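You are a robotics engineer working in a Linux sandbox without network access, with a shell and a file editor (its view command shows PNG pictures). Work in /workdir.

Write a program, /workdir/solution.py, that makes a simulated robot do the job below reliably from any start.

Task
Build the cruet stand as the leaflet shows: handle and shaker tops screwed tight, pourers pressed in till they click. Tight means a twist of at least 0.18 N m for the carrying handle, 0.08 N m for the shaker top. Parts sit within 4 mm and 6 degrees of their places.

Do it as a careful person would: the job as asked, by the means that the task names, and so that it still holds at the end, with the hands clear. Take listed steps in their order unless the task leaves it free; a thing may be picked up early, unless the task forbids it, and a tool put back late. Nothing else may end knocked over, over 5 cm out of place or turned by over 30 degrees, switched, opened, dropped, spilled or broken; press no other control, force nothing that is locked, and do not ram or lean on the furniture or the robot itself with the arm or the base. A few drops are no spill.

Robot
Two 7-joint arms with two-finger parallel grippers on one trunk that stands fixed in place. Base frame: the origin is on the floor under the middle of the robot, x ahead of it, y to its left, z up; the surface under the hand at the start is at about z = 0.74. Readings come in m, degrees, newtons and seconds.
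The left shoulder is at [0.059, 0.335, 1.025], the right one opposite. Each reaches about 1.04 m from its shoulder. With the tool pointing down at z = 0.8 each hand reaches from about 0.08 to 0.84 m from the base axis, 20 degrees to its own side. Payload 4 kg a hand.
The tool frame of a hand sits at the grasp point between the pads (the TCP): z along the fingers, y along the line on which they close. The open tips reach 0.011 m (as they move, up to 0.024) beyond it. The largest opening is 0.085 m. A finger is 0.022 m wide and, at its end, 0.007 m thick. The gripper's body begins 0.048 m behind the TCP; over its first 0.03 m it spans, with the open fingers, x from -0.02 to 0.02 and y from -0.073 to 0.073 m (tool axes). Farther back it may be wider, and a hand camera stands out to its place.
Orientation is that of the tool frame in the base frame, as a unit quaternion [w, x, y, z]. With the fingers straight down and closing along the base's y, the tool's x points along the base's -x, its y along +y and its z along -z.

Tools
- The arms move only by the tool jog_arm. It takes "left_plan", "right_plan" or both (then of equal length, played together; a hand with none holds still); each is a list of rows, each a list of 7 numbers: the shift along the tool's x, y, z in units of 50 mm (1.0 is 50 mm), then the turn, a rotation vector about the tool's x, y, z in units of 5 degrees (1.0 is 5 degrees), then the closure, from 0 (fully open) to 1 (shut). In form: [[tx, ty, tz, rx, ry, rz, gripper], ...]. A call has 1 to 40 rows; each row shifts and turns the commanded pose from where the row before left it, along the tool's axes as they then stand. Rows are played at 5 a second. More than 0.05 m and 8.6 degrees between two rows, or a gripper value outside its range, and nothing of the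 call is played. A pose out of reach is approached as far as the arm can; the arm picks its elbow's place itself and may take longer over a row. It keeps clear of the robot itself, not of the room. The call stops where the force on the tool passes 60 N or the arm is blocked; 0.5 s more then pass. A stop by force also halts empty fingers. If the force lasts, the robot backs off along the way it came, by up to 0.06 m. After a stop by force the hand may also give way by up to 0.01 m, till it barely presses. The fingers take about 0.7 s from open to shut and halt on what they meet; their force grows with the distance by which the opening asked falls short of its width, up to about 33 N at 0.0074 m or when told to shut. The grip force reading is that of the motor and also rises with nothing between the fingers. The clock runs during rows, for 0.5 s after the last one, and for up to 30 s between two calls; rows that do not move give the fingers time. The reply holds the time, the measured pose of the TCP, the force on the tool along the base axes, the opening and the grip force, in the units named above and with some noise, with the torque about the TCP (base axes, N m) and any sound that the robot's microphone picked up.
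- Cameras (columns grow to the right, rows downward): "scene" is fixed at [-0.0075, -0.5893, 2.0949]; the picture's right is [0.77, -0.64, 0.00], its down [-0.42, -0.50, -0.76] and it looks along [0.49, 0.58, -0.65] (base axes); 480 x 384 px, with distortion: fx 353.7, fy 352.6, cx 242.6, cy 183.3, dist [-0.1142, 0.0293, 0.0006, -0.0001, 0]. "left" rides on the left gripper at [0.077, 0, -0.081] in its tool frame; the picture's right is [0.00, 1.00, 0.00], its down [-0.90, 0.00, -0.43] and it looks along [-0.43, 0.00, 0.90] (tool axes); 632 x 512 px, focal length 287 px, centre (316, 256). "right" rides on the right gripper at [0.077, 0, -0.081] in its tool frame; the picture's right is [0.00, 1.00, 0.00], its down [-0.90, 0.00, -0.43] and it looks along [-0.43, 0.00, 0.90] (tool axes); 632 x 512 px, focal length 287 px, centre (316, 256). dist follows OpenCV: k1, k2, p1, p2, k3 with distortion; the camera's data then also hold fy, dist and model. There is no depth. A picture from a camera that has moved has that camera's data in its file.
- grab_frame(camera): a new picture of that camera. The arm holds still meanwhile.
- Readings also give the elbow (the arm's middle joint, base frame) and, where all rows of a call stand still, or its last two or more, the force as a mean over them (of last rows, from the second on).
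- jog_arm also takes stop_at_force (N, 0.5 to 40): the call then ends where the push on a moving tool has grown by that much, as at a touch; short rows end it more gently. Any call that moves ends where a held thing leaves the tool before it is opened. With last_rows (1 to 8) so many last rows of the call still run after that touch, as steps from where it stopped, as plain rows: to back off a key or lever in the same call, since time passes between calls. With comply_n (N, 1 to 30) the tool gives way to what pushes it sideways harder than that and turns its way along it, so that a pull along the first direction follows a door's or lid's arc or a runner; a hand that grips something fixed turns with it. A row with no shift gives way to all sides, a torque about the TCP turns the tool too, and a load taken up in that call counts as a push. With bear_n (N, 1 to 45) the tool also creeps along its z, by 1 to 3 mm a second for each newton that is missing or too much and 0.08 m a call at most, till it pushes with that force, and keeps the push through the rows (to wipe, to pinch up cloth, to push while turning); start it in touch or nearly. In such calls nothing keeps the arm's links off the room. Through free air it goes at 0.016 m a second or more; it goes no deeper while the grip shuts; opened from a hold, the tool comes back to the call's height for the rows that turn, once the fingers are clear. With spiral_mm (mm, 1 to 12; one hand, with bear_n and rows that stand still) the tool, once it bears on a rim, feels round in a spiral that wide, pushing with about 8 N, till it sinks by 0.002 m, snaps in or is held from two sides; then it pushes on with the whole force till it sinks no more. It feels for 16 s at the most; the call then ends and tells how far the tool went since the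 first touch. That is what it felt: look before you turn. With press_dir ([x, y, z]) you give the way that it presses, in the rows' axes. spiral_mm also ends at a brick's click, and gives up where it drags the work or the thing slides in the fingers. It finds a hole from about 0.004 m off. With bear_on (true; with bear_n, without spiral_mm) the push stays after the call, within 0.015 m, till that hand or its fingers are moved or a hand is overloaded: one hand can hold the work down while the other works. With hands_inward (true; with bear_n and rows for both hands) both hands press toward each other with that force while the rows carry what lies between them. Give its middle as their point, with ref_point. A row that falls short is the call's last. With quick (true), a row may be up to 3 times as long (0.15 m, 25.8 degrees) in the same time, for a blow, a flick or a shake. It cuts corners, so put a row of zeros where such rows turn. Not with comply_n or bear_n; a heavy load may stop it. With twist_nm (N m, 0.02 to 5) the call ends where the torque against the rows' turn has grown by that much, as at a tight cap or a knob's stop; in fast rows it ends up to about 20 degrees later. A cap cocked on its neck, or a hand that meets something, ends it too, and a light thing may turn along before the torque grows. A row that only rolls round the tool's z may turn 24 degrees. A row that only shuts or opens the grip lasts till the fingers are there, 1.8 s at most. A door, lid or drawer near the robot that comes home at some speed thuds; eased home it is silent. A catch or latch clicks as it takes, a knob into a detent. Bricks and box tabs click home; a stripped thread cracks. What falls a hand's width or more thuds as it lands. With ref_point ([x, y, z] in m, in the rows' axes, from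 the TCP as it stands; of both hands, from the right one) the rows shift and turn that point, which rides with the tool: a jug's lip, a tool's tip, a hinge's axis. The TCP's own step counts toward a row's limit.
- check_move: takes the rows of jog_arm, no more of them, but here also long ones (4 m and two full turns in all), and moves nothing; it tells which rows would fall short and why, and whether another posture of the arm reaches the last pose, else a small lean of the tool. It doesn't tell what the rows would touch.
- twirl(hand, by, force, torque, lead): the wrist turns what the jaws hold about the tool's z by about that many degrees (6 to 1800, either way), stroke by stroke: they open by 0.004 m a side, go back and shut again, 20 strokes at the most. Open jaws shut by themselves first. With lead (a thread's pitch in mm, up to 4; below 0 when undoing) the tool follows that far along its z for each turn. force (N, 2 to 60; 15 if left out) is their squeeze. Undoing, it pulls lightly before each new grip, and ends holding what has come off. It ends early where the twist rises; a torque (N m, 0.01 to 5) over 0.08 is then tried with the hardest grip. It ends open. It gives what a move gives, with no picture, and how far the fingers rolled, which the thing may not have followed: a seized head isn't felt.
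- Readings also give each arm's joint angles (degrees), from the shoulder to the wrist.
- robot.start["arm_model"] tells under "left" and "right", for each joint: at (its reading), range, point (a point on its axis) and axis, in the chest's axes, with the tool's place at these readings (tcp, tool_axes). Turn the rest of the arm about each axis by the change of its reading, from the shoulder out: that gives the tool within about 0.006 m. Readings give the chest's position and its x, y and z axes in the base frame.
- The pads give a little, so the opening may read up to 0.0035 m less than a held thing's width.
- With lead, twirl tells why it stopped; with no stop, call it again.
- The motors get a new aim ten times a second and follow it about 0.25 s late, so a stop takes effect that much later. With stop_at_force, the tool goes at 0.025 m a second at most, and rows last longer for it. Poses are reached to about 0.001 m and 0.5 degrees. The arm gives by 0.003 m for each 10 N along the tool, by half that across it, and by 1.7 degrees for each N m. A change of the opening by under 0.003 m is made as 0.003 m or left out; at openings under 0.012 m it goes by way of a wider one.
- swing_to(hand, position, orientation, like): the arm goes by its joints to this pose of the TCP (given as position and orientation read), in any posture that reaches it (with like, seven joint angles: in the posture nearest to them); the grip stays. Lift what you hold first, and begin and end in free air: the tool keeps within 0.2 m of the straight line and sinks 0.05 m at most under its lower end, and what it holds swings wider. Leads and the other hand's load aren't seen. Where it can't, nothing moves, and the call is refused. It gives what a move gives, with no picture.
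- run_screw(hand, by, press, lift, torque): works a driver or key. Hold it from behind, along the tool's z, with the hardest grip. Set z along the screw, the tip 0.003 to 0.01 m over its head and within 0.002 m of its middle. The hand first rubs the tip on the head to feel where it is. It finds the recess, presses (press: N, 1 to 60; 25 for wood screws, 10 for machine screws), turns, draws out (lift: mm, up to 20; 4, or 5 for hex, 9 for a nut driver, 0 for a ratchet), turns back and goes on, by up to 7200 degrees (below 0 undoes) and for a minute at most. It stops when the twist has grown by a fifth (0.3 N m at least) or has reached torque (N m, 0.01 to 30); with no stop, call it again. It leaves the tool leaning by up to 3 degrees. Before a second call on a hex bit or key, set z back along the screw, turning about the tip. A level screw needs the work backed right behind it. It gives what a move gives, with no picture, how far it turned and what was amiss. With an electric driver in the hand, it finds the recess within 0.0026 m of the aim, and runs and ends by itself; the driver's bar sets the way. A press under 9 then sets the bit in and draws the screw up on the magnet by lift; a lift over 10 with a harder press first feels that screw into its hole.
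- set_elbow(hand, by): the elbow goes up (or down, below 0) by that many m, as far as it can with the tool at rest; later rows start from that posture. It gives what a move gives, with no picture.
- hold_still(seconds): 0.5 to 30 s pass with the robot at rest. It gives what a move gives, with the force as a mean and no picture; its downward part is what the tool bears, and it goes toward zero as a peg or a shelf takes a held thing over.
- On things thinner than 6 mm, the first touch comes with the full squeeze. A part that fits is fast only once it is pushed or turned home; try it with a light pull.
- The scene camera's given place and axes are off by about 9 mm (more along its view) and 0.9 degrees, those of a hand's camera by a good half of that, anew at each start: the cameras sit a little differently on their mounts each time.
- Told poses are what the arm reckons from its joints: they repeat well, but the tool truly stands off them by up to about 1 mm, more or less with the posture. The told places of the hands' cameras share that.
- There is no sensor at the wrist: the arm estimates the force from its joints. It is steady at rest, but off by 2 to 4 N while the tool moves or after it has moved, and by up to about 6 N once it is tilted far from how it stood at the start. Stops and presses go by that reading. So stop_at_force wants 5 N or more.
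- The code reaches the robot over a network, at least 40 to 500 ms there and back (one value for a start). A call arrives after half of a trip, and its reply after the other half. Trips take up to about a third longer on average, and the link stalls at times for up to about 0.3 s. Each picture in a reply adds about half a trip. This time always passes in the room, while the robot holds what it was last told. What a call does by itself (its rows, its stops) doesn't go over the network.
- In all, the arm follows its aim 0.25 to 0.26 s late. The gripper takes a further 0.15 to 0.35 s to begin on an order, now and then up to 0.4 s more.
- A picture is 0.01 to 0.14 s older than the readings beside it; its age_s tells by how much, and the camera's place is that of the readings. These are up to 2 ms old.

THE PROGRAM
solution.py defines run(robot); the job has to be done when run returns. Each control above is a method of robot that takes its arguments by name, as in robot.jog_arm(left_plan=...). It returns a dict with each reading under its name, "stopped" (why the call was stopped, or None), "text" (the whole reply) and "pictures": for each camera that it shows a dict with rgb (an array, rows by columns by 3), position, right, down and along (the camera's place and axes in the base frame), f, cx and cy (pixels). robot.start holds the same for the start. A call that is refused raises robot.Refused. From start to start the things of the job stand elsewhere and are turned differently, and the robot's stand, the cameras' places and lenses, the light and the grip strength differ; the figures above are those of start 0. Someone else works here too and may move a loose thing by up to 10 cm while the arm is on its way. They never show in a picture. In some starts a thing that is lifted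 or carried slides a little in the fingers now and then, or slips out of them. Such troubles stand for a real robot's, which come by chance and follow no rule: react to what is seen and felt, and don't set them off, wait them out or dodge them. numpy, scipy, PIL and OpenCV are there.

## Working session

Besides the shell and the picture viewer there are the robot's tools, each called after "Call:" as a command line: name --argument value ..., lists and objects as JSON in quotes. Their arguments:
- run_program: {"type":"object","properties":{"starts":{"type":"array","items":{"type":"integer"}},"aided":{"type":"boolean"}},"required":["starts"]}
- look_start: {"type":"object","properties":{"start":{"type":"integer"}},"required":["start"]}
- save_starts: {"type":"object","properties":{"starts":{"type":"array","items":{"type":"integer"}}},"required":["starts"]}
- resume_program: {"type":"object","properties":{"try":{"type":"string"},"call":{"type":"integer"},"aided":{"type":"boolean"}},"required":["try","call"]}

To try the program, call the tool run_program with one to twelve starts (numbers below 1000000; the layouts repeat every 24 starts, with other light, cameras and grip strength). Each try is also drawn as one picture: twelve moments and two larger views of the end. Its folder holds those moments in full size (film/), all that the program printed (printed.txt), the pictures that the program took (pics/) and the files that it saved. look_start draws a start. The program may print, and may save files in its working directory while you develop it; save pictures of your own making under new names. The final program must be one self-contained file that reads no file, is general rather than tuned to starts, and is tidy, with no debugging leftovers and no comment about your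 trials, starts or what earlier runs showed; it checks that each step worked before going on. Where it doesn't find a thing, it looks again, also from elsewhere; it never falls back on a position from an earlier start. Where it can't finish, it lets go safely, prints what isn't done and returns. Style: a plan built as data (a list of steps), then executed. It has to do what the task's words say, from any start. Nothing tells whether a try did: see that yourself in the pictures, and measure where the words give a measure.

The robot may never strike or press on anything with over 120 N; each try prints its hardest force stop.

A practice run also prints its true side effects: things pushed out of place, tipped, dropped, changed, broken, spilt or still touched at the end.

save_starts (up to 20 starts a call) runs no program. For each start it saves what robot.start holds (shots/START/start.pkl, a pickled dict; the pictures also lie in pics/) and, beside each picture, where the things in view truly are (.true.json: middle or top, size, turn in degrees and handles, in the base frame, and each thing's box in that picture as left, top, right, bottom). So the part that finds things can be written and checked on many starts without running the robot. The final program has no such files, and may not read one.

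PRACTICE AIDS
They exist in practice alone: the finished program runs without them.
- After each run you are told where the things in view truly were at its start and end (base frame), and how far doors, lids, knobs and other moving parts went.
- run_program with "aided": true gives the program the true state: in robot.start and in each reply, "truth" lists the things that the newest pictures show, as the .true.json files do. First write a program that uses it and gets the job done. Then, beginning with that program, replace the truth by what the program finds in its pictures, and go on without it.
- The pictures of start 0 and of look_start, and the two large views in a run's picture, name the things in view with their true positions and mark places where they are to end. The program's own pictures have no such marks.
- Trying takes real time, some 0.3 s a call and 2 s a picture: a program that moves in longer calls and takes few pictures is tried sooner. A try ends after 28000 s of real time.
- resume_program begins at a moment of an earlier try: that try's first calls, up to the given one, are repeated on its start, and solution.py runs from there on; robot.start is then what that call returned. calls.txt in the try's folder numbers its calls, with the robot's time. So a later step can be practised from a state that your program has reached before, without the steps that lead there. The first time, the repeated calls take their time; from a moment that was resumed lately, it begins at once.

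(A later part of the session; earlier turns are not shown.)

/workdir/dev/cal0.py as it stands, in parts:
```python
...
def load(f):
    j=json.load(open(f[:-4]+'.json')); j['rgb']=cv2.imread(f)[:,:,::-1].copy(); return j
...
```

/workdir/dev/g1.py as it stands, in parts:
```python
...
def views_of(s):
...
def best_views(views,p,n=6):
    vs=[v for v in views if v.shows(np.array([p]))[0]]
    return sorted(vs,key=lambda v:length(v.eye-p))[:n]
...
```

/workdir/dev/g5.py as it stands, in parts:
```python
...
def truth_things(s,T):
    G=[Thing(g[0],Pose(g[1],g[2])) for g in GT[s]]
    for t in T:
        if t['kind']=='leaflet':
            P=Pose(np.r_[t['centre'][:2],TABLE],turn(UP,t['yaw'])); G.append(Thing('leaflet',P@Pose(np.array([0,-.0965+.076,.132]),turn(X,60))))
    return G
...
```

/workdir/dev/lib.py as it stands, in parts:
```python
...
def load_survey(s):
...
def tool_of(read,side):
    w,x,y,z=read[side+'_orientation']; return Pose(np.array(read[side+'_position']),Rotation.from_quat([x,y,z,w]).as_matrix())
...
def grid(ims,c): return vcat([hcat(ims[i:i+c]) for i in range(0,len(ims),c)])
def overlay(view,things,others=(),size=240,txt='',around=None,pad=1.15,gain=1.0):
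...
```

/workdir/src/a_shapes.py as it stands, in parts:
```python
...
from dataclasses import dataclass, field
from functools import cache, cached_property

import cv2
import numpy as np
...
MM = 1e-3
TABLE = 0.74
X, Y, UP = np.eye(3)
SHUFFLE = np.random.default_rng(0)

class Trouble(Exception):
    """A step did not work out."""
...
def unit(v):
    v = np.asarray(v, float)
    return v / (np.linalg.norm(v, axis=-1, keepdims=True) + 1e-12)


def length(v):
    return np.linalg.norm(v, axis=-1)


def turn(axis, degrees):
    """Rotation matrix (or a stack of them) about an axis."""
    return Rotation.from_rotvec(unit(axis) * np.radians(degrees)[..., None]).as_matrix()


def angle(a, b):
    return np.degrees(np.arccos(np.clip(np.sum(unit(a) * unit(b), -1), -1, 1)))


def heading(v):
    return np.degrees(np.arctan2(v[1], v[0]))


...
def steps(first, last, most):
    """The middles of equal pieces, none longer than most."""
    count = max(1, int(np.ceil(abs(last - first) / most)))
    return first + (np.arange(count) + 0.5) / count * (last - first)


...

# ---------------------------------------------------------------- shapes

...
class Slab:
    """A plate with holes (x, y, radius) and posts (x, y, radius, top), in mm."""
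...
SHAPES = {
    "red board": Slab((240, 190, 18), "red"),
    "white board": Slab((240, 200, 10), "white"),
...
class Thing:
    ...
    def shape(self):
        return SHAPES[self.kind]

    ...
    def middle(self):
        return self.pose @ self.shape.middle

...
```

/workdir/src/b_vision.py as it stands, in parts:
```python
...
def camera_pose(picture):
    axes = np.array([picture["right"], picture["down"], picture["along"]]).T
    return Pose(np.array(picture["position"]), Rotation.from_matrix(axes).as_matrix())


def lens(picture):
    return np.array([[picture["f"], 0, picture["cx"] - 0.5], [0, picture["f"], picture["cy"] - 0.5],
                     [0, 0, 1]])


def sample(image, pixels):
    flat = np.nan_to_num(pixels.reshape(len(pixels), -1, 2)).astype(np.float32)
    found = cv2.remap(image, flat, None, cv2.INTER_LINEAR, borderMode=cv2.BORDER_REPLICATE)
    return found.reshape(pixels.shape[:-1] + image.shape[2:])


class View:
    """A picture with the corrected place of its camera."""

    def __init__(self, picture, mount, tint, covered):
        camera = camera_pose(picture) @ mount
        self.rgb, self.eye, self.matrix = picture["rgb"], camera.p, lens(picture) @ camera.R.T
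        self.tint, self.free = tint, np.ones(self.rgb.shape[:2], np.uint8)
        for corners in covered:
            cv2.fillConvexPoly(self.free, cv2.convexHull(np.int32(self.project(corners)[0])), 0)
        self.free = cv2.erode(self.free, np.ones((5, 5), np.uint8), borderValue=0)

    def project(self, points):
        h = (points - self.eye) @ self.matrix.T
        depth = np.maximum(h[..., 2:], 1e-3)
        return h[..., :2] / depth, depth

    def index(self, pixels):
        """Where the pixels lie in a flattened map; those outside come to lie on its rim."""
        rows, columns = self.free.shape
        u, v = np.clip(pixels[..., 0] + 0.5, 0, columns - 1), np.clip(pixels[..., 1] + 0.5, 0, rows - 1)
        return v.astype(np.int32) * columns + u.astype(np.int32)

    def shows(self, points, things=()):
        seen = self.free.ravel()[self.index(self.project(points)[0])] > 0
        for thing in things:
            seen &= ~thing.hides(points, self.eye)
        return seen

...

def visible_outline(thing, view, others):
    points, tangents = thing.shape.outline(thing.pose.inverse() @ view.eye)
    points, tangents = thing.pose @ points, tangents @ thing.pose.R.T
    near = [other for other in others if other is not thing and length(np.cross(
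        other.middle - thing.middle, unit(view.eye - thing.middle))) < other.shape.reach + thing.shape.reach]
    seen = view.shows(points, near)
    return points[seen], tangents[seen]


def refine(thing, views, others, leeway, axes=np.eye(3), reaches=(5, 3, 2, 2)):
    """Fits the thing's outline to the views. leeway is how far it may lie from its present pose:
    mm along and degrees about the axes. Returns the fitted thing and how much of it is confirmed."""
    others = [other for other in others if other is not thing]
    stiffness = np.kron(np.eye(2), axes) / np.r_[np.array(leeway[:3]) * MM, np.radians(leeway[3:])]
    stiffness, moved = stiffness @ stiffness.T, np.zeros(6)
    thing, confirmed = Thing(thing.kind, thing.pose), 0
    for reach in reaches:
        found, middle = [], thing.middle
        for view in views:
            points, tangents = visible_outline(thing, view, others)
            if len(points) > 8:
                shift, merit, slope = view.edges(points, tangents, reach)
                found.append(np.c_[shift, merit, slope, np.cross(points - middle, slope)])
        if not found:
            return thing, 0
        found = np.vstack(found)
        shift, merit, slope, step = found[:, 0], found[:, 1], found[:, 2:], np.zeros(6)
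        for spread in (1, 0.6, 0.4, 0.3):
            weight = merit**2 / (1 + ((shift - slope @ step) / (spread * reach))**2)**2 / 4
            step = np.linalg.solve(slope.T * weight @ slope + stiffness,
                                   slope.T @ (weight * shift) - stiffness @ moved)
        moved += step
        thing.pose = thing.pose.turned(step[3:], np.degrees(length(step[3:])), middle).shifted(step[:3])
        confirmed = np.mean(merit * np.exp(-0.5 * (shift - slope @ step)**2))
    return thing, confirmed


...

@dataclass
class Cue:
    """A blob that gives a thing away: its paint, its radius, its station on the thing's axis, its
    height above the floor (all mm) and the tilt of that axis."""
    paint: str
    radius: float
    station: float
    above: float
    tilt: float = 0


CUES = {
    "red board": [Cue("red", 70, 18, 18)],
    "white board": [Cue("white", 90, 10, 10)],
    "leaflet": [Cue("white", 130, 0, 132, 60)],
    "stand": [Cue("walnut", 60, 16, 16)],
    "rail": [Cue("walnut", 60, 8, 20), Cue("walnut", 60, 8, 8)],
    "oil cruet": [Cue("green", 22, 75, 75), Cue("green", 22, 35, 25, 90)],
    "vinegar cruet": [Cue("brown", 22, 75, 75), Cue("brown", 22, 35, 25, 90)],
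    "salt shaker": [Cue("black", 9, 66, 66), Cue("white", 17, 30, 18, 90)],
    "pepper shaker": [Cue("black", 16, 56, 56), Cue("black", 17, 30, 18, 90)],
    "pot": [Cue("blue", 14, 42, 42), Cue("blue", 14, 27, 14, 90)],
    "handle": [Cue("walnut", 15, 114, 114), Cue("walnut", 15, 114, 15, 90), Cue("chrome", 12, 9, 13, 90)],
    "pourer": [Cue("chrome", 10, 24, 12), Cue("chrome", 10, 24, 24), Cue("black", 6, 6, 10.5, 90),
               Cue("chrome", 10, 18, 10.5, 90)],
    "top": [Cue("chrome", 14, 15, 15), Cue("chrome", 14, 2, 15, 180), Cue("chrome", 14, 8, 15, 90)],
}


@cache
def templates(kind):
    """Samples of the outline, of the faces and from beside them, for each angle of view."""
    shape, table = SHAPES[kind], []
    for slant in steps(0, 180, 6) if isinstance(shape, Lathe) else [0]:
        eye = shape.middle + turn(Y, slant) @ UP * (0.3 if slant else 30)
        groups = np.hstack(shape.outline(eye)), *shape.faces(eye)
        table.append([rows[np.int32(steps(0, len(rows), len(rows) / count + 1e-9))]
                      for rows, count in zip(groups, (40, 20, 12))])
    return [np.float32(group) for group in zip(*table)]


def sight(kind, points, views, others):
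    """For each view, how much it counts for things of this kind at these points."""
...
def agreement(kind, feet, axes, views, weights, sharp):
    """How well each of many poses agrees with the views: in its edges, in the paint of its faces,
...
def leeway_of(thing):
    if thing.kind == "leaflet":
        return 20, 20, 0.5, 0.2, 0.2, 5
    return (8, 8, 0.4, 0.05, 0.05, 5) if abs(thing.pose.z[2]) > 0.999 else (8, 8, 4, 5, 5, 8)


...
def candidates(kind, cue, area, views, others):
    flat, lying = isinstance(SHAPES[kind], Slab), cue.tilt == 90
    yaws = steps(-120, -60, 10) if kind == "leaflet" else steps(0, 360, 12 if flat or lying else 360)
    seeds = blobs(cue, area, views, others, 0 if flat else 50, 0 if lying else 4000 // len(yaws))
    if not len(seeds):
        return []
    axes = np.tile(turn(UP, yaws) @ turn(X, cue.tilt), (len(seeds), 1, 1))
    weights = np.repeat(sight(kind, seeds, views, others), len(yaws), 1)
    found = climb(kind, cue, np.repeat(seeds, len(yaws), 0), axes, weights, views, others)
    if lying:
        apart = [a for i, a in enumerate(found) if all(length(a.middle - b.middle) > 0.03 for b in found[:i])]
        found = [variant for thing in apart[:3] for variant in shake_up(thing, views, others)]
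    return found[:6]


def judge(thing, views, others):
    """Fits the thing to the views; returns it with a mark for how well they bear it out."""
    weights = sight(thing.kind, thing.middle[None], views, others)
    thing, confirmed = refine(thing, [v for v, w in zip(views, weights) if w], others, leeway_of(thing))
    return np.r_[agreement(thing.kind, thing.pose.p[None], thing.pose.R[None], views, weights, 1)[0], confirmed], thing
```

```bash
cd /workdir; ls runs/006_start23/pics | grep png | tr '\n' ' '; echo; for r in 007 008 009 010; do echo $r $(ls runs/${r}_start23/pics | grep png | tr '\n' ' '); done; python3 - <<'E'
exec(open('dev/g5.py').read().split("if __name__=='__main__':\n  res")[0])
ims=[]
for s in (8,14,13,21):
    views,T=views_of(s); G=truth_things(s,T); b=[g for g in G if g.kind=='red board'][0]
    vs=best_views(views,b.middle,5)
    for v in (vs[0],vs[2],vs[4]): ims.append(overlay(v,[b],size=400,txt=str(s),gain=1.5,pad=1.0))
cv2.imwrite('v/a.png',grid(ims,4))
E
```

```text
000_left.png 000_right.png 000_scene.png 003_left.png 006_left.png 008_left.png 011_left.png 013_left.png 017_left.png 020_left.png 023_left.png 027_left.png 030_left.png 033_left.png 035_left.png 039_left.png 041_left.png 046_right.png 049_right.png 051_right.png 054_right.png 056_right.png 061_right.png 063_right.png 066_right.png 069_right.png 071_right.png 077_left.png 079_left.png 081_left.png 084_left.png 085_right.png 087_left.png 088_right.png 
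007 000_left.png 000_right.png 000_scene.png 016_left.png 024_left.png 032_left.png 035_left.png 037_left.png 039_left.png 042_left.png 045_left.png
008 054_left.png 057_left.png 060_left.png 063_left.png 066_left.png 069_left.png 072_left.png 075_left.png
009 077_left.png 087_right.png 089_right.png 091_right.png 093_right.png 096_right.png 104_left.png 107_left.png 109_left.png 115_left.png 118_left.png 128_right.png 130_right.png 134_right.png 139_right.png 142_right.png 144_right.png
010 078_left.png 088_right.png 090_right.png 092_right.png 094_right.png 098_right.png 105_left.png 110_left.png 112_left.png 117_left.png 120_left.png 130_right.png 132_right.png 135_right.png 141_right.png 144_right.png 146_right.png
```

View /workdir/v/a.png

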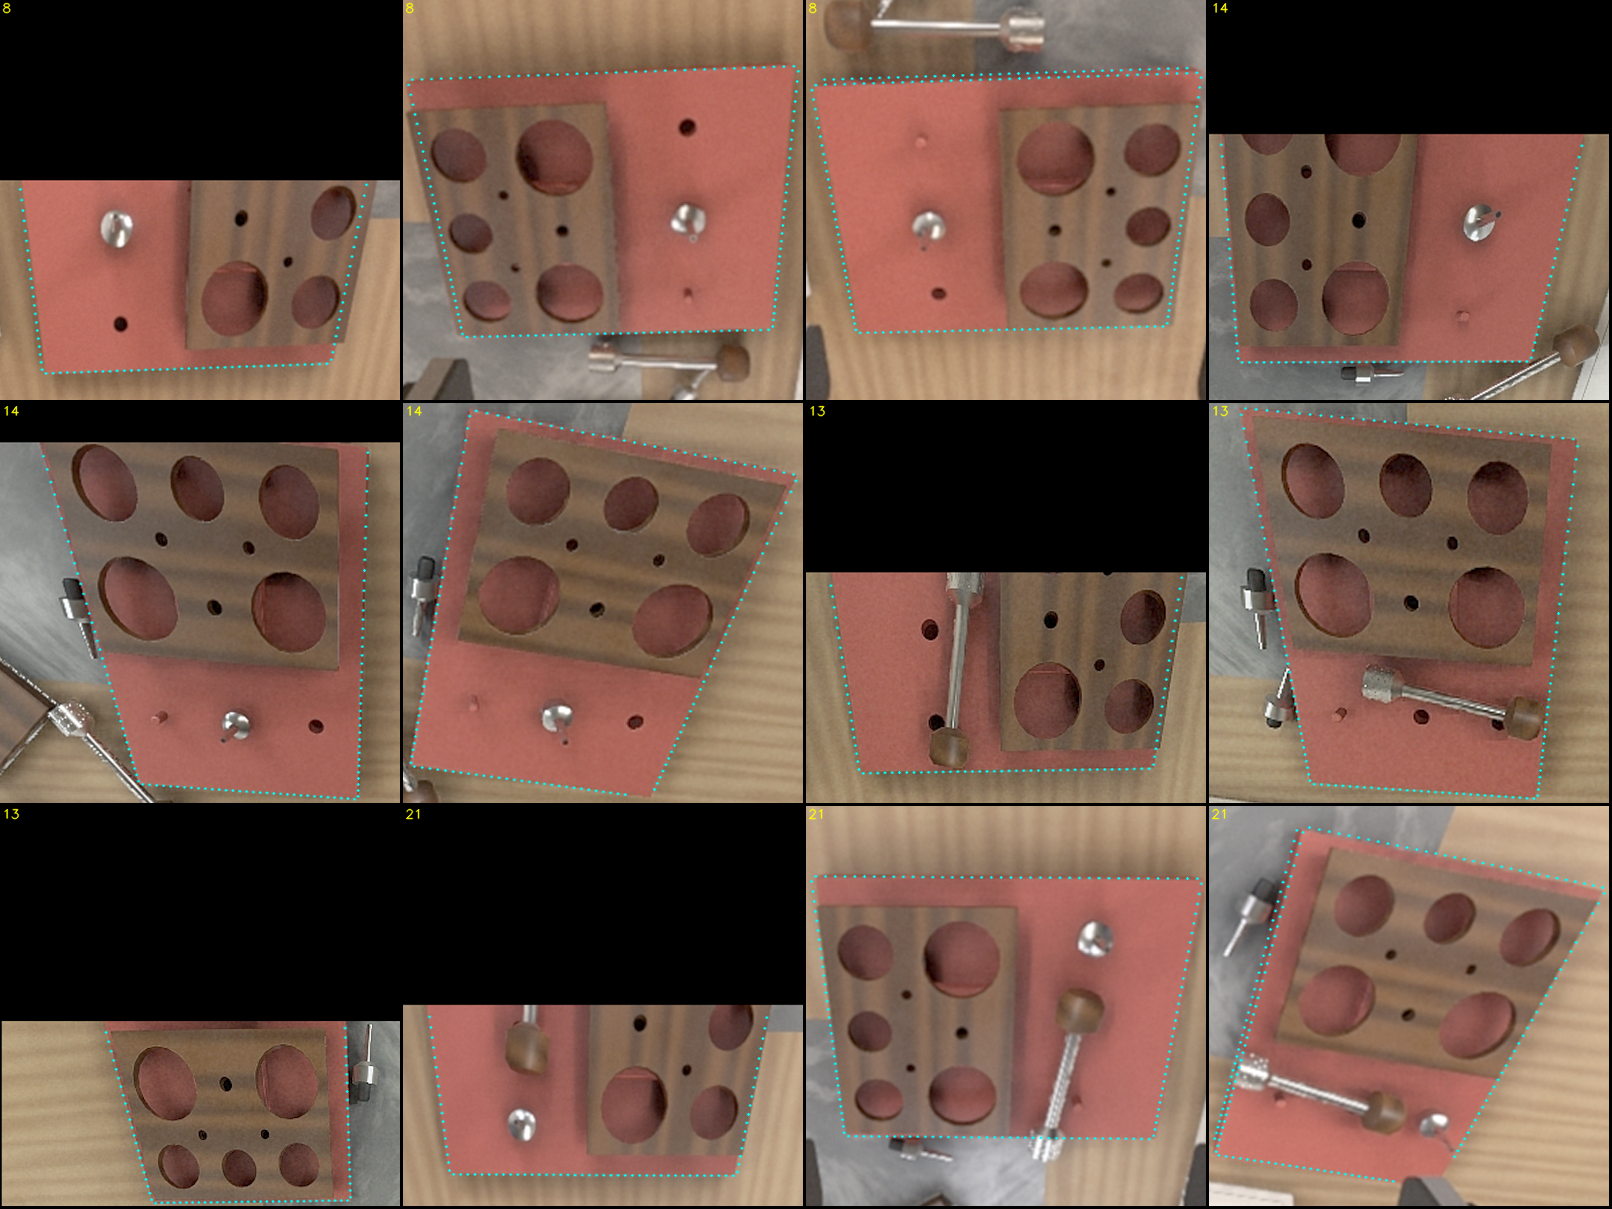

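```bash
cd /workdir; python3 - <<'E'
s=open('src/a_shapes.py').read()
old=s[s.index('@dataclass\nclass Pose'):s.index('# ---------------------------------------------------------------- shapes')]
new='''@dataclass
class Pose:
    """A place with three axes, or a stack of them."""
    p: np.ndarray
    R: np.ndarray = field(default_factory=lambda: np.eye(3))

    def __matmul__(self, other):
        if isinstance(other, Pose):
            return Pose(self.p + (self.R @ other.p[..., None])[..., 0], self.R @ other.R)
        return (self.p[:, None] if self.p.ndim > 1 else self.p) + other @ self.R.swapaxes(-1, -2)

    def __getitem__(self, index):
        return Pose(self.p[index], self.R[index])

    def inverse(self):
        return Pose(-self.p @ self.R, self.R.T)

    def shifted(self, by):
        p = self.p + by
        return Pose(p, np.broadcast_to(self.R, p.shape + (3,)).copy())

    def turned(self, rotation, about):
        """By a rotation vector in radians, about a point."""
        R = Rotation.from_rotvec(rotation).as_matrix()
        return Pose(about + R @ (self.p - about), R @ self.R)

    def spun(self, degrees):
        """About its own z."""
        return self @ Pose(np.zeros(np.shape(degrees) + (3,)), turn(UP, degrees))

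    def gap(self, other):
        """Distance and angle to another pose."""
        return length(self.p - other.p), np.degrees(Rotation.from_matrix(self.R.T @ other.R).magnitude())

    @property
    def z(self):
        return self.R[..., 2]


def stack(poses):
    return Pose(np.vstack([pose.p for pose in poses]), np.vstack([pose.R.reshape(-1, 3, 3) for pose in poses]))


def line(first, last, stride, sweep, extra_turns=0):
    """The poses on the straight way, so many m and degrees apart at most."""
    axis, tilt = np.cross(first.z, last.z), angle(first.z, last.z)
    roll = twist(turn(axis, tilt) @ first.R[:, 0], last.R[:, 0], last.z) + 360 * extra_turns
    count = int(np.ceil(max(1, length(last.p - first.p) / stride, np.hypot(tilt, roll) / sweep)))
    t = np.arange(1, count + 1) / count
    return Pose(first.p + t[:, None] * (last.p - first.p), turn(axis, t * tilt) @ first.R @ turn(UP, t * roll))


'''
s=s.replace(old,new)
s=s.replace('''def heading(v):
    return np.degrees(np.arctan2(v[1], v[0]))
''','''def twist(a, b, axis):
    """The signed angle from a to b about an axis."""
    return np.degrees(np.arctan2(np.sum(np.cross(a, b) * axis, -1), np.sum(a * b, -1)))
''')
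s=s.replace('"red board": Slab((240, 190, 18), "red"),','"red board": Slab((240, 190, 18), "red", posts=[(55, -60, 3.2, 30)]),')
s=s.replace("SHUFFLE = np.random.default_rng(0)","SCATTER = np.random.default_rng(0).normal(size=(400, 6))")
s=s.replace("from functools import cache, cached_property\n","from functools import cache, cached_property\nfrom itertools import combinations, product\n")
open('src/a_shapes.py','w').write(s)

s=open('src/b_vision.py').read()
s=s.replace("thing.pose.turned(step[3:], np.degrees(length(step[3:])), middle)","thing.pose.turned(step[3:], middle)")
s=s.replace('''class View:
    """A picture with the corrected place of its camera."""

    def __init__(self, picture, mount, tint, covered):
        camera = camera_pose(picture) @ mount
        self.rgb, self.eye, self.matrix = picture["rgb"], camera.p, lens(picture) @ camera.R.T
        self.tint, self.free = tint, np.ones(self.rgb.shape[:2], np.uint8)
        for corners in covered:
            cv2.fillConvexPoly(self.free, cv2.convexHull(np.int32(self.project(corners)[0])), 0)
        self.free = cv2.erode(self.free, np.ones((5, 5), np.uint8), borderValue=0)

    def project''','''@dataclass
class Camera:
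    """How a hand's camera sits off its told place, and the tint that evens out its colours."""
    mount: Pose = field(default_factory=lambda: Pose(np.zeros(3)))
    tint: tuple = (1, 1, 1)


class View:
    """A picture, less what the boxes round the fingers cover."""

    def __init__(self, picture, camera, boxes):
        self.rgb, self.told, self.lens = picture["rgb"], camera_pose(picture), lens(picture)
        self.adopt(camera)
        self.free = np.ones(self.rgb.shape[:2], np.uint8)
        for corners in boxes:
            outline = np.clip(self.project(corners)[0], -2e4, 2e4)
            cv2.fillConvexPoly(self.free, cv2.convexHull(np.int32(outline)), 0)
        self.free = cv2.erode(self.free, np.ones((5, 5), np.uint8), borderValue=0)

    def adopt(self, camera):
        pose = self.told @ camera.mount
        self.eye, self.matrix, self.tint = pose.p, self.lens @ pose.R.T, camera.tint

    def project''')
s=s.replace('''def visible_outline(''','''def calibrate(views):
    """Finds the camera's mount from the marks on the table that its pictures share, and its tint
    from the table's wood."""
    table = np.array(list(product(steps(0.22, 0.8, 0.01), steps(-0.6, 0.6, 0.01), [TABLE])))
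    sift, marks, colours = cv2.SIFT_create(1200, contrastThreshold=0.01, enable_precise_upscale=True), [], []
    for view in views:
        pixels = view.project(table[view.shows(table)])[0]
        colours.append(sample(view.rgb, pixels[None])[0])
        mask = cv2.fillConvexPoly(0 * view.free, cv2.convexHull(np.int32(pixels)), 1) * view.free
        keys, looks = sift.detectAndCompute(cv2.cvtColor(view.rgb, cv2.COLOR_RGB2GRAY), mask)
        if len(keys) > 1:
            marks.append((view.told, np.array([(*key.pt, 1) for key in keys]) @ np.linalg.inv(view.lens).T, looks))
    pairs = [(a[0], a[1][best.queryIdx], b[0], b[1][best.trainIdx]) for a, b in combinations(marks, 2)
             for best, second in cv2.BFMatcher().knnMatch(a[2], b[2], 2) if best.distance < 0.75 * second.distance]
    if len(pairs) < 50:
        raise Trouble("a camera shows too little of the table")
    told, rays = stack([pose for pair in pairs for pose in pair[::2]]), np.vstack([pair[1::2] for pair in pairs])

    def mount(x):
        return Pose(x[:3], Rotation.from_rotvec(x[3:]).as_matrix())

    def misses(x):
        cameras = told @ mount(x)
        out = (cameras.R @ rays[..., None])[..., 0]
        hits = cameras.p + out * (TABLE - cameras.p[:, 2:]) / out[:, 2:]
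        return (hits[::2] - hits[1::2])[:, :2] / MM

    x = np.zeros(6)
    for limit in (50, 15, 5, 2.5):
        good = length(misses(x)) < limit
        x = least_squares(lambda x: misses(x)[good].ravel(), x, loss="cauchy", f_scale=limit / 5, x_scale=0.01).x
    colours = np.vstack(colours) + 1.0
    warmth = colours[:, 0] / colours[:, 2]
    wood = colours[(warmth >= np.percentile(warmth, 55)) & (warmth <= np.percentile(warmth, 85))]
    return Camera(mount(x), np.array([186, 146, 101]) / np.median(wood, 0))


def visible_outline(''')
old=s[s.index('@dataclass\nclass Cue'):s.index('@cache\ndef templates')]
new='''@dataclass
class Cue:
    """A blob that gives a thing away: its paint, its radius, its station on the thing's axis, its
    height above the floor (all mm), the tilt of that axis, and the mark that such a find needs."""
    paint: str
    radius: float
    station: float
    above: float
    tilt: float = 0
    pass_mark: float = 0.9


CUES = {
    "red board": [Cue("red", 70, 18, 18)],
    "white board": [Cue("white", 90, 10, 10)],
    "leaflet": [Cue("white", 130, 0, 132, 60)],
    "rail": [Cue("walnut", 60, 8, above, 0, 1.15) for above in (20, 8, 52)],
    "stand": [Cue("walnut", 60, 16, 16)],
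    "oil cruet": [Cue("green", 22, 75, 75, 0, 0.8), Cue("green", 22, 35, 25, 90, 0.95)],
    "vinegar cruet": [Cue("brown", 22, 75, 75, 0, 0.8), Cue("brown", 22, 35, 25, 90, 0.95)],
    "pot": [Cue("blue", 14, 42, 42), Cue("blue", 14, 27, 14, 90, 1)],
    "pepper shaker": [Cue("black", 16, 56, 56), Cue("black", 17, 30, 18, 90)],
    "salt shaker": [Cue("black", 9, 66, 66, 0, 0.65), Cue("white", 17, 30, 18, 90, 1.1)],
    "handle": [Cue("walnut", 15, 114, 114), Cue("walnut", 15, 114, 15, 90), Cue("chrome", 12, 9, 13, 90)],
    "top": [Cue("chrome", 14, 15, 15, 0, 0.75), Cue("chrome", 14, 2, 15, 180, 1), Cue("chrome", 14, 8, 15, 90, 1.2)],
    "pourer": [Cue("chrome", 10, 24, 12, 0, 0.8), Cue("chrome", 10, 24, 24, 0, 0.95),
               Cue("black", 6, 6, 10.5, 90), Cue("chrome", 10, 18, 10.5, 90)],
}


'''
s=s.replace(old,new)
s=s.replace('''    yaws = steps(-120, -60, 10) if kind == "leaflet" else steps(0, 360, 12 if flat or lying else 360)
''','''    yaws = steps(*{"leaflet": (-120, -60), "red board": (-90, 90)}.get(kind, (0, 360)), 12 if flat or lying else 360)
''')
old=s[s.index('def judge('):]
new='''def mark_of(thing, views, others, confirmed):
    """How well the views bear the thing out; a true find makes about 1.2."""
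    weights = sight(thing.kind, thing.middle[None], views, others)
    edges, paint, beside = agreement(thing.kind, thing.pose.p[None], thing.pose.R[None], views, weights, 1)[0]
    return confirmed + 1.2 * edges + 0.5 * paint - 0.3 * beside - 2 * max(0, 0.3 - paint)


def judge(thing, views, others, leeway=None, axes=np.eye(3)):
    """Fits the thing to the views that show it best; returns its mark and the fitted thing."""
    others = [other for other in others if other is not thing]
    views = [v for v, weight in zip(views, sight(thing.kind, thing.middle[None], views, others)) if weight]
    if not views:
        return 0, thing
    thing, confirmed = refine(thing, views, others, leeway or leeway_of(thing), axes)
    return mark_of(thing, views, others, confirmed), thing


def jiggle(thing, views, leeway, axes=np.eye(3)):
    """The thing where it agrees best with the views, among poses scattered within the leeway."""
    spread, best = np.r_[np.array(leeway[:3]) * MM, np.radians(leeway[3:])], np.zeros((1, 6))
    weights = np.full((len(views), len(SCATTER) + 1), 20.0)
    for share in (1, 0.5, 0.25, 0.12):
        moves = np.vstack([best[0], np.resize(best, SCATTER.shape) + share * spread * SCATTER])
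        R = Rotation.from_rotvec(moves[:, 3:] @ axes.T).as_matrix() @ thing.pose.R
        feet = thing.middle + moves[:, :3] @ axes.T - R @ thing.shape.middle
        order = np.argsort(-agreement(thing.kind, feet, R, views, weights, int(share < 0.3)) @ [1.6, 0.5, -0.3])
        best = moves[order[:10]]
    return Thing(thing.kind, Pose(feet[order[0]], R[order[0]]))


def find(kind, area, views, others):
    """The best find of this kind in the area, or None."""
    finds = []
    for cue in CUES[kind]:
        for candidate in candidates(kind, cue, area, views, others):
            mark, thing = judge(candidate, views, others)
            if all(other.distance(thing.middle) > 0 or isinstance(other.shape, Slab) for other in others):
                finds.append((mark - cue.pass_mark, thing))
    margin, thing = max(finds, key=lambda found: found[0], default=(0, None))
    return thing if margin > 0 else None
'''
s=s.replace(old,new)
open('src/b_vision.py','w').write(s)
E
cat > src/c_arms.py <<'E'


# ---------------------------------------------------------------- arms

DOWN = np.diag([-1.0, 1, -1])
WIDEST = 0.085
UPPER_ARM, FOREARM, WRIST = 0.421, 0.314, 0.309
JOINT_RANGES = np.array([(-85, 85), (-30, 110), (-90, 90), (18, 138), (-150, 150), (15, 112), (-168, 168)])


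def pointing(yaw, lean=0):
    """The tool's axes: straight down, then leaned so that its camera's side sinks, then turned."""
    return turn(UP, yaw) @ turn(Y, -lean) @ DOWN


def fingertip(width):
    """How far the fingers reach beyond the TCP."""
    return np.sqrt(0.0575**2 - (width / 2 - 0.0057)**2) - 0.033


def hand_boxes(width):
    """Boxes (low and high corner, tool frame) round the fingers, the palm, and the rest."""
    inner, tip = width / 2 / MM, fingertip(width) / MM
    finger = np.array([[(-11, inner, tip - 38), (11, inner + 7, tip)],
                       [(-11, inner + 6, tip - 38), (11, inner + 13, tip - 6)],
                       [(-20, inner, tip - 68), (20, inner + 32, tip - 40)]])
    body = [[(-21, -76, -100), (21, 76, -48)], [(-40, -44, -140), (40, 44, -80)],
            [(38, -19, -122), (100, 19, -82)], [(-58, -22, -124), (-30, 22, -84)],
            [(-48, -48, -175), (83, 48, -132)], [(-48, -48, -355), (48, 48, -175)]]
    return np.vstack([finger, np.sort(finger * [1, -1, 1], 1), body]) * MM


def corners(box):
    return np.array(list(product(*box.T)))


@cache
def hand_balls(millimetres):
    """Balls (centre and radius, tool frame) that fill the hand at this opening."""
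    balls = []
    for box in hand_boxes(millimetres * MM):
        radius = (box[1] - box[0]).min() / 2
        counts = 1 + np.ceil((box[1] - box[0] - 2 * radius) / (1.2 * radius) - 1e-6).astype(int)
        rows = [np.linspace(low + radius, high - radius, count) for low, high, count in zip(*box, counts)]
        rim = [corner + (other - corner) * t for corner, other in combinations(corners(box), 2) for t in (0, 0.5, 1)
               if np.count_nonzero(other - corner) == 1 and min(corner[2], other[2]) > -0.18]
        balls += [(*centre, radius) for centre in product(*rows)] + [(*point, 0) for point in rim]
    return np.unique(np.round(balls, 5), axis=0)


def plain(values):
    return np.asarray(values, float).tolist()


class Arm:
    """One arm, with its latest readings and what it holds."""

    def __init__(self, robot, side):
        self.robot, self.side, self.sign = robot, side, 1 if side == "left" else -1
        self.shoulder = np.add(robot.start["chest position"], robot.start["arm_model"][side]["point"][1])
        self.rest = Pose(np.array([0.35, 0.45 * self.sign, 1.05]), pointing(30 + 90 * self.sign))
        self.camera, self.closure, self.held, self.in_hand = Camera(), 0.0, None, None
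        self.note(robot.start)

    def note(self, reply):
        w, x, y, z = reply[self.side + "_orientation"]
        self.pose = Pose(np.array(reply[self.side + "_position"]), Rotation.from_quat([x, y, z, w]).as_matrix())
        self.width, self.reply = reply[self.side + "_grip_width"], reply
        if self.held:
            self.held.pose = self.pose @ self.in_hand
        return reply["stopped"]

    def joints(self, tools):
        """The joint angles for these poses of the tool, with the elbow up."""
        reach = tools.p - WRIST * tools.z - self.shoulder
        across, span = unit(np.cross(UP, reach)), length(reach)
        elbow, rise = np.degrees(np.arccos(np.clip([
            (span**2 - UPPER_ARM**2 - FOREARM**2) / (2 * UPPER_ARM * FOREARM),
            (span**2 + UPPER_ARM**2 - FOREARM**2) / (2 * UPPER_ARM * span)], -1, 1)))
        shoulder = angle(UP, reach) - rise
        forearm = turn(across, shoulder + elbow) @ UP
        hinge = unit(np.cross(forearm, tools.z))
        return np.stack([self.sign * twist(across, Y, UP), shoulder, 0 * span, elbow,
                         self.sign * twist(across, hinge, forearm), angle(forearm, tools.z),
                         self.sign * twist(hinge, -tools.R[..., 1], tools.z)], -1)

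    def slack(self, tools):
        """How many degrees the joints have left in these poses; below zero they are out of reach."""
        joints = self.joints(tools)
        slack = np.minimum(joints - JOINT_RANGES[:, 0], JOINT_RANGES[:, 1] - joints).min(-1)
        return np.minimum(slack, ((tools.p - WRIST * tools.z)[..., 0] - 0.25) / (3 * MM))

    def balls(self):
        """Balls that fill the hand and cover what it holds."""
        balls = hand_balls(round(self.width / MM))
        if not self.held:
            return balls
        points = self.held.shape.around
        points = self.in_hand @ points[::1 + len(points) // 150]
        return np.vstack([balls, np.c_[points, np.zeros(len(points))]])

    def jog(self, rows, **options):
        return self.note(self.robot.jog_arm(**{self.side + "_plan": plain(rows)}, **options))

    def move(self, goal, stride=0.04, sweep=8, extra_turns=0, **options):
        """Goes straight to the goal; returns why it stopped early, or None."""
        poses = line(self.pose, goal, stride, sweep, extra_turns)
        for first in range(0, len(poses.p), 40):
            rows, here = [], self.pose
            for pose in poses[first:first + 40]:
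                step, here = here.inverse() @ pose, pose
                rows.append([*step.p / 0.05, *Rotation.from_matrix(step.R).as_rotvec(degrees=True) / 5, self.closure])
            if stopped := self.jog(rows, **options):
                return stopped
        return None

    def settle(self, goal):
        """Takes out what is left between the tool and a goal close by."""
        for _ in range(2):
            distance, degrees = self.pose.gap(goal)
            if distance > 0.3 * MM or degrees > 0.25:
                self.move(goal, 0.01)

    def swing(self, goal):
        x, y, z, w = Rotation.from_matrix(goal.R).as_quat()
        return self.note(self.robot.swing_to(hand=self.side, position=plain(goal.p), orientation=plain([w, x, y, z]),
                                             like=plain(self.joints(goal))))

    def stay(self, rows=1, **options):
        return self.jog([[0] * 6 + [self.closure]] * rows, **options)

    def open(self, width):
        self.held, self.closure = None, max(0.0, 1 - width / WIDEST)
        self.stay()

    def shut(self):
        self.closure = 1.0
        self.stay()

    def hold(self, thing):
        self.held, self.in_hand = thing, self.pose.inverse() @ thing.pose

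    def look(self):
        picture = self.robot.grab_frame(camera=self.side)["pictures"][self.side]
        return View(picture, self.camera, [self.pose @ corners(box) for box in hand_boxes(self.width)[:7]])
E
cat > dev/g1.py <<'E'
exec(open('/workdir/dev/lib.py').read())
CALF='/workdir/dev/cal2.pkl'
CAL=pickle.load(open(CALF,'rb')) if os.path.exists(CALF) else {}
def views_of(s,fresh=False):
    V,T=load_survey(s)
    out=[View(v['pic'],Camera(),[tool_of(v['read'],v['side'])@corners(b) for b in hand_boxes(.085)[:7]]) for v in V]
    for side,vs in(('left',out[:8]),('right',out[8:])):
        if fresh or (s,side) not in CAL:
            c=calibrate(vs); CAL[s,side]=(c.mount.p,c.mount.R,c.tint)
        p,R,t=CAL[s,side]
        for v in vs: v.adopt(Camera(Pose(p,R),t))
    return out,T
def best_views(views,p,n=6):
    vs=[v for v in views if v.shows(np.array([p]))[0]]
    return sorted(vs,key=lambda v:length(v.eye-p))[:n]
if __name__=='__main__':
    old=pickle.load(open('/workdir/dev/cal.pkl','rb')); D=[]
    for s in range(24):
        t=time.time(); views_of(s,True)
        for h in('left','right'):
            p,R,_=CAL[s,h]; D.append(np.r_[(p-old[s,h][3:])*1e3,np.degrees(Rotation.from_matrix(R).as_rotvec()-old[s,h][:3])])
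    print(time.time()-t,np.abs(D).max(0),len(hand_balls(30))); pickle.dump(CAL,open(CALF,'wb'))
E
python3 dev/g1.py
```

```text
1.5428321361541748 [0.3613 0.3203 0.2099 0.0538 0.045  0.0302] 442
```

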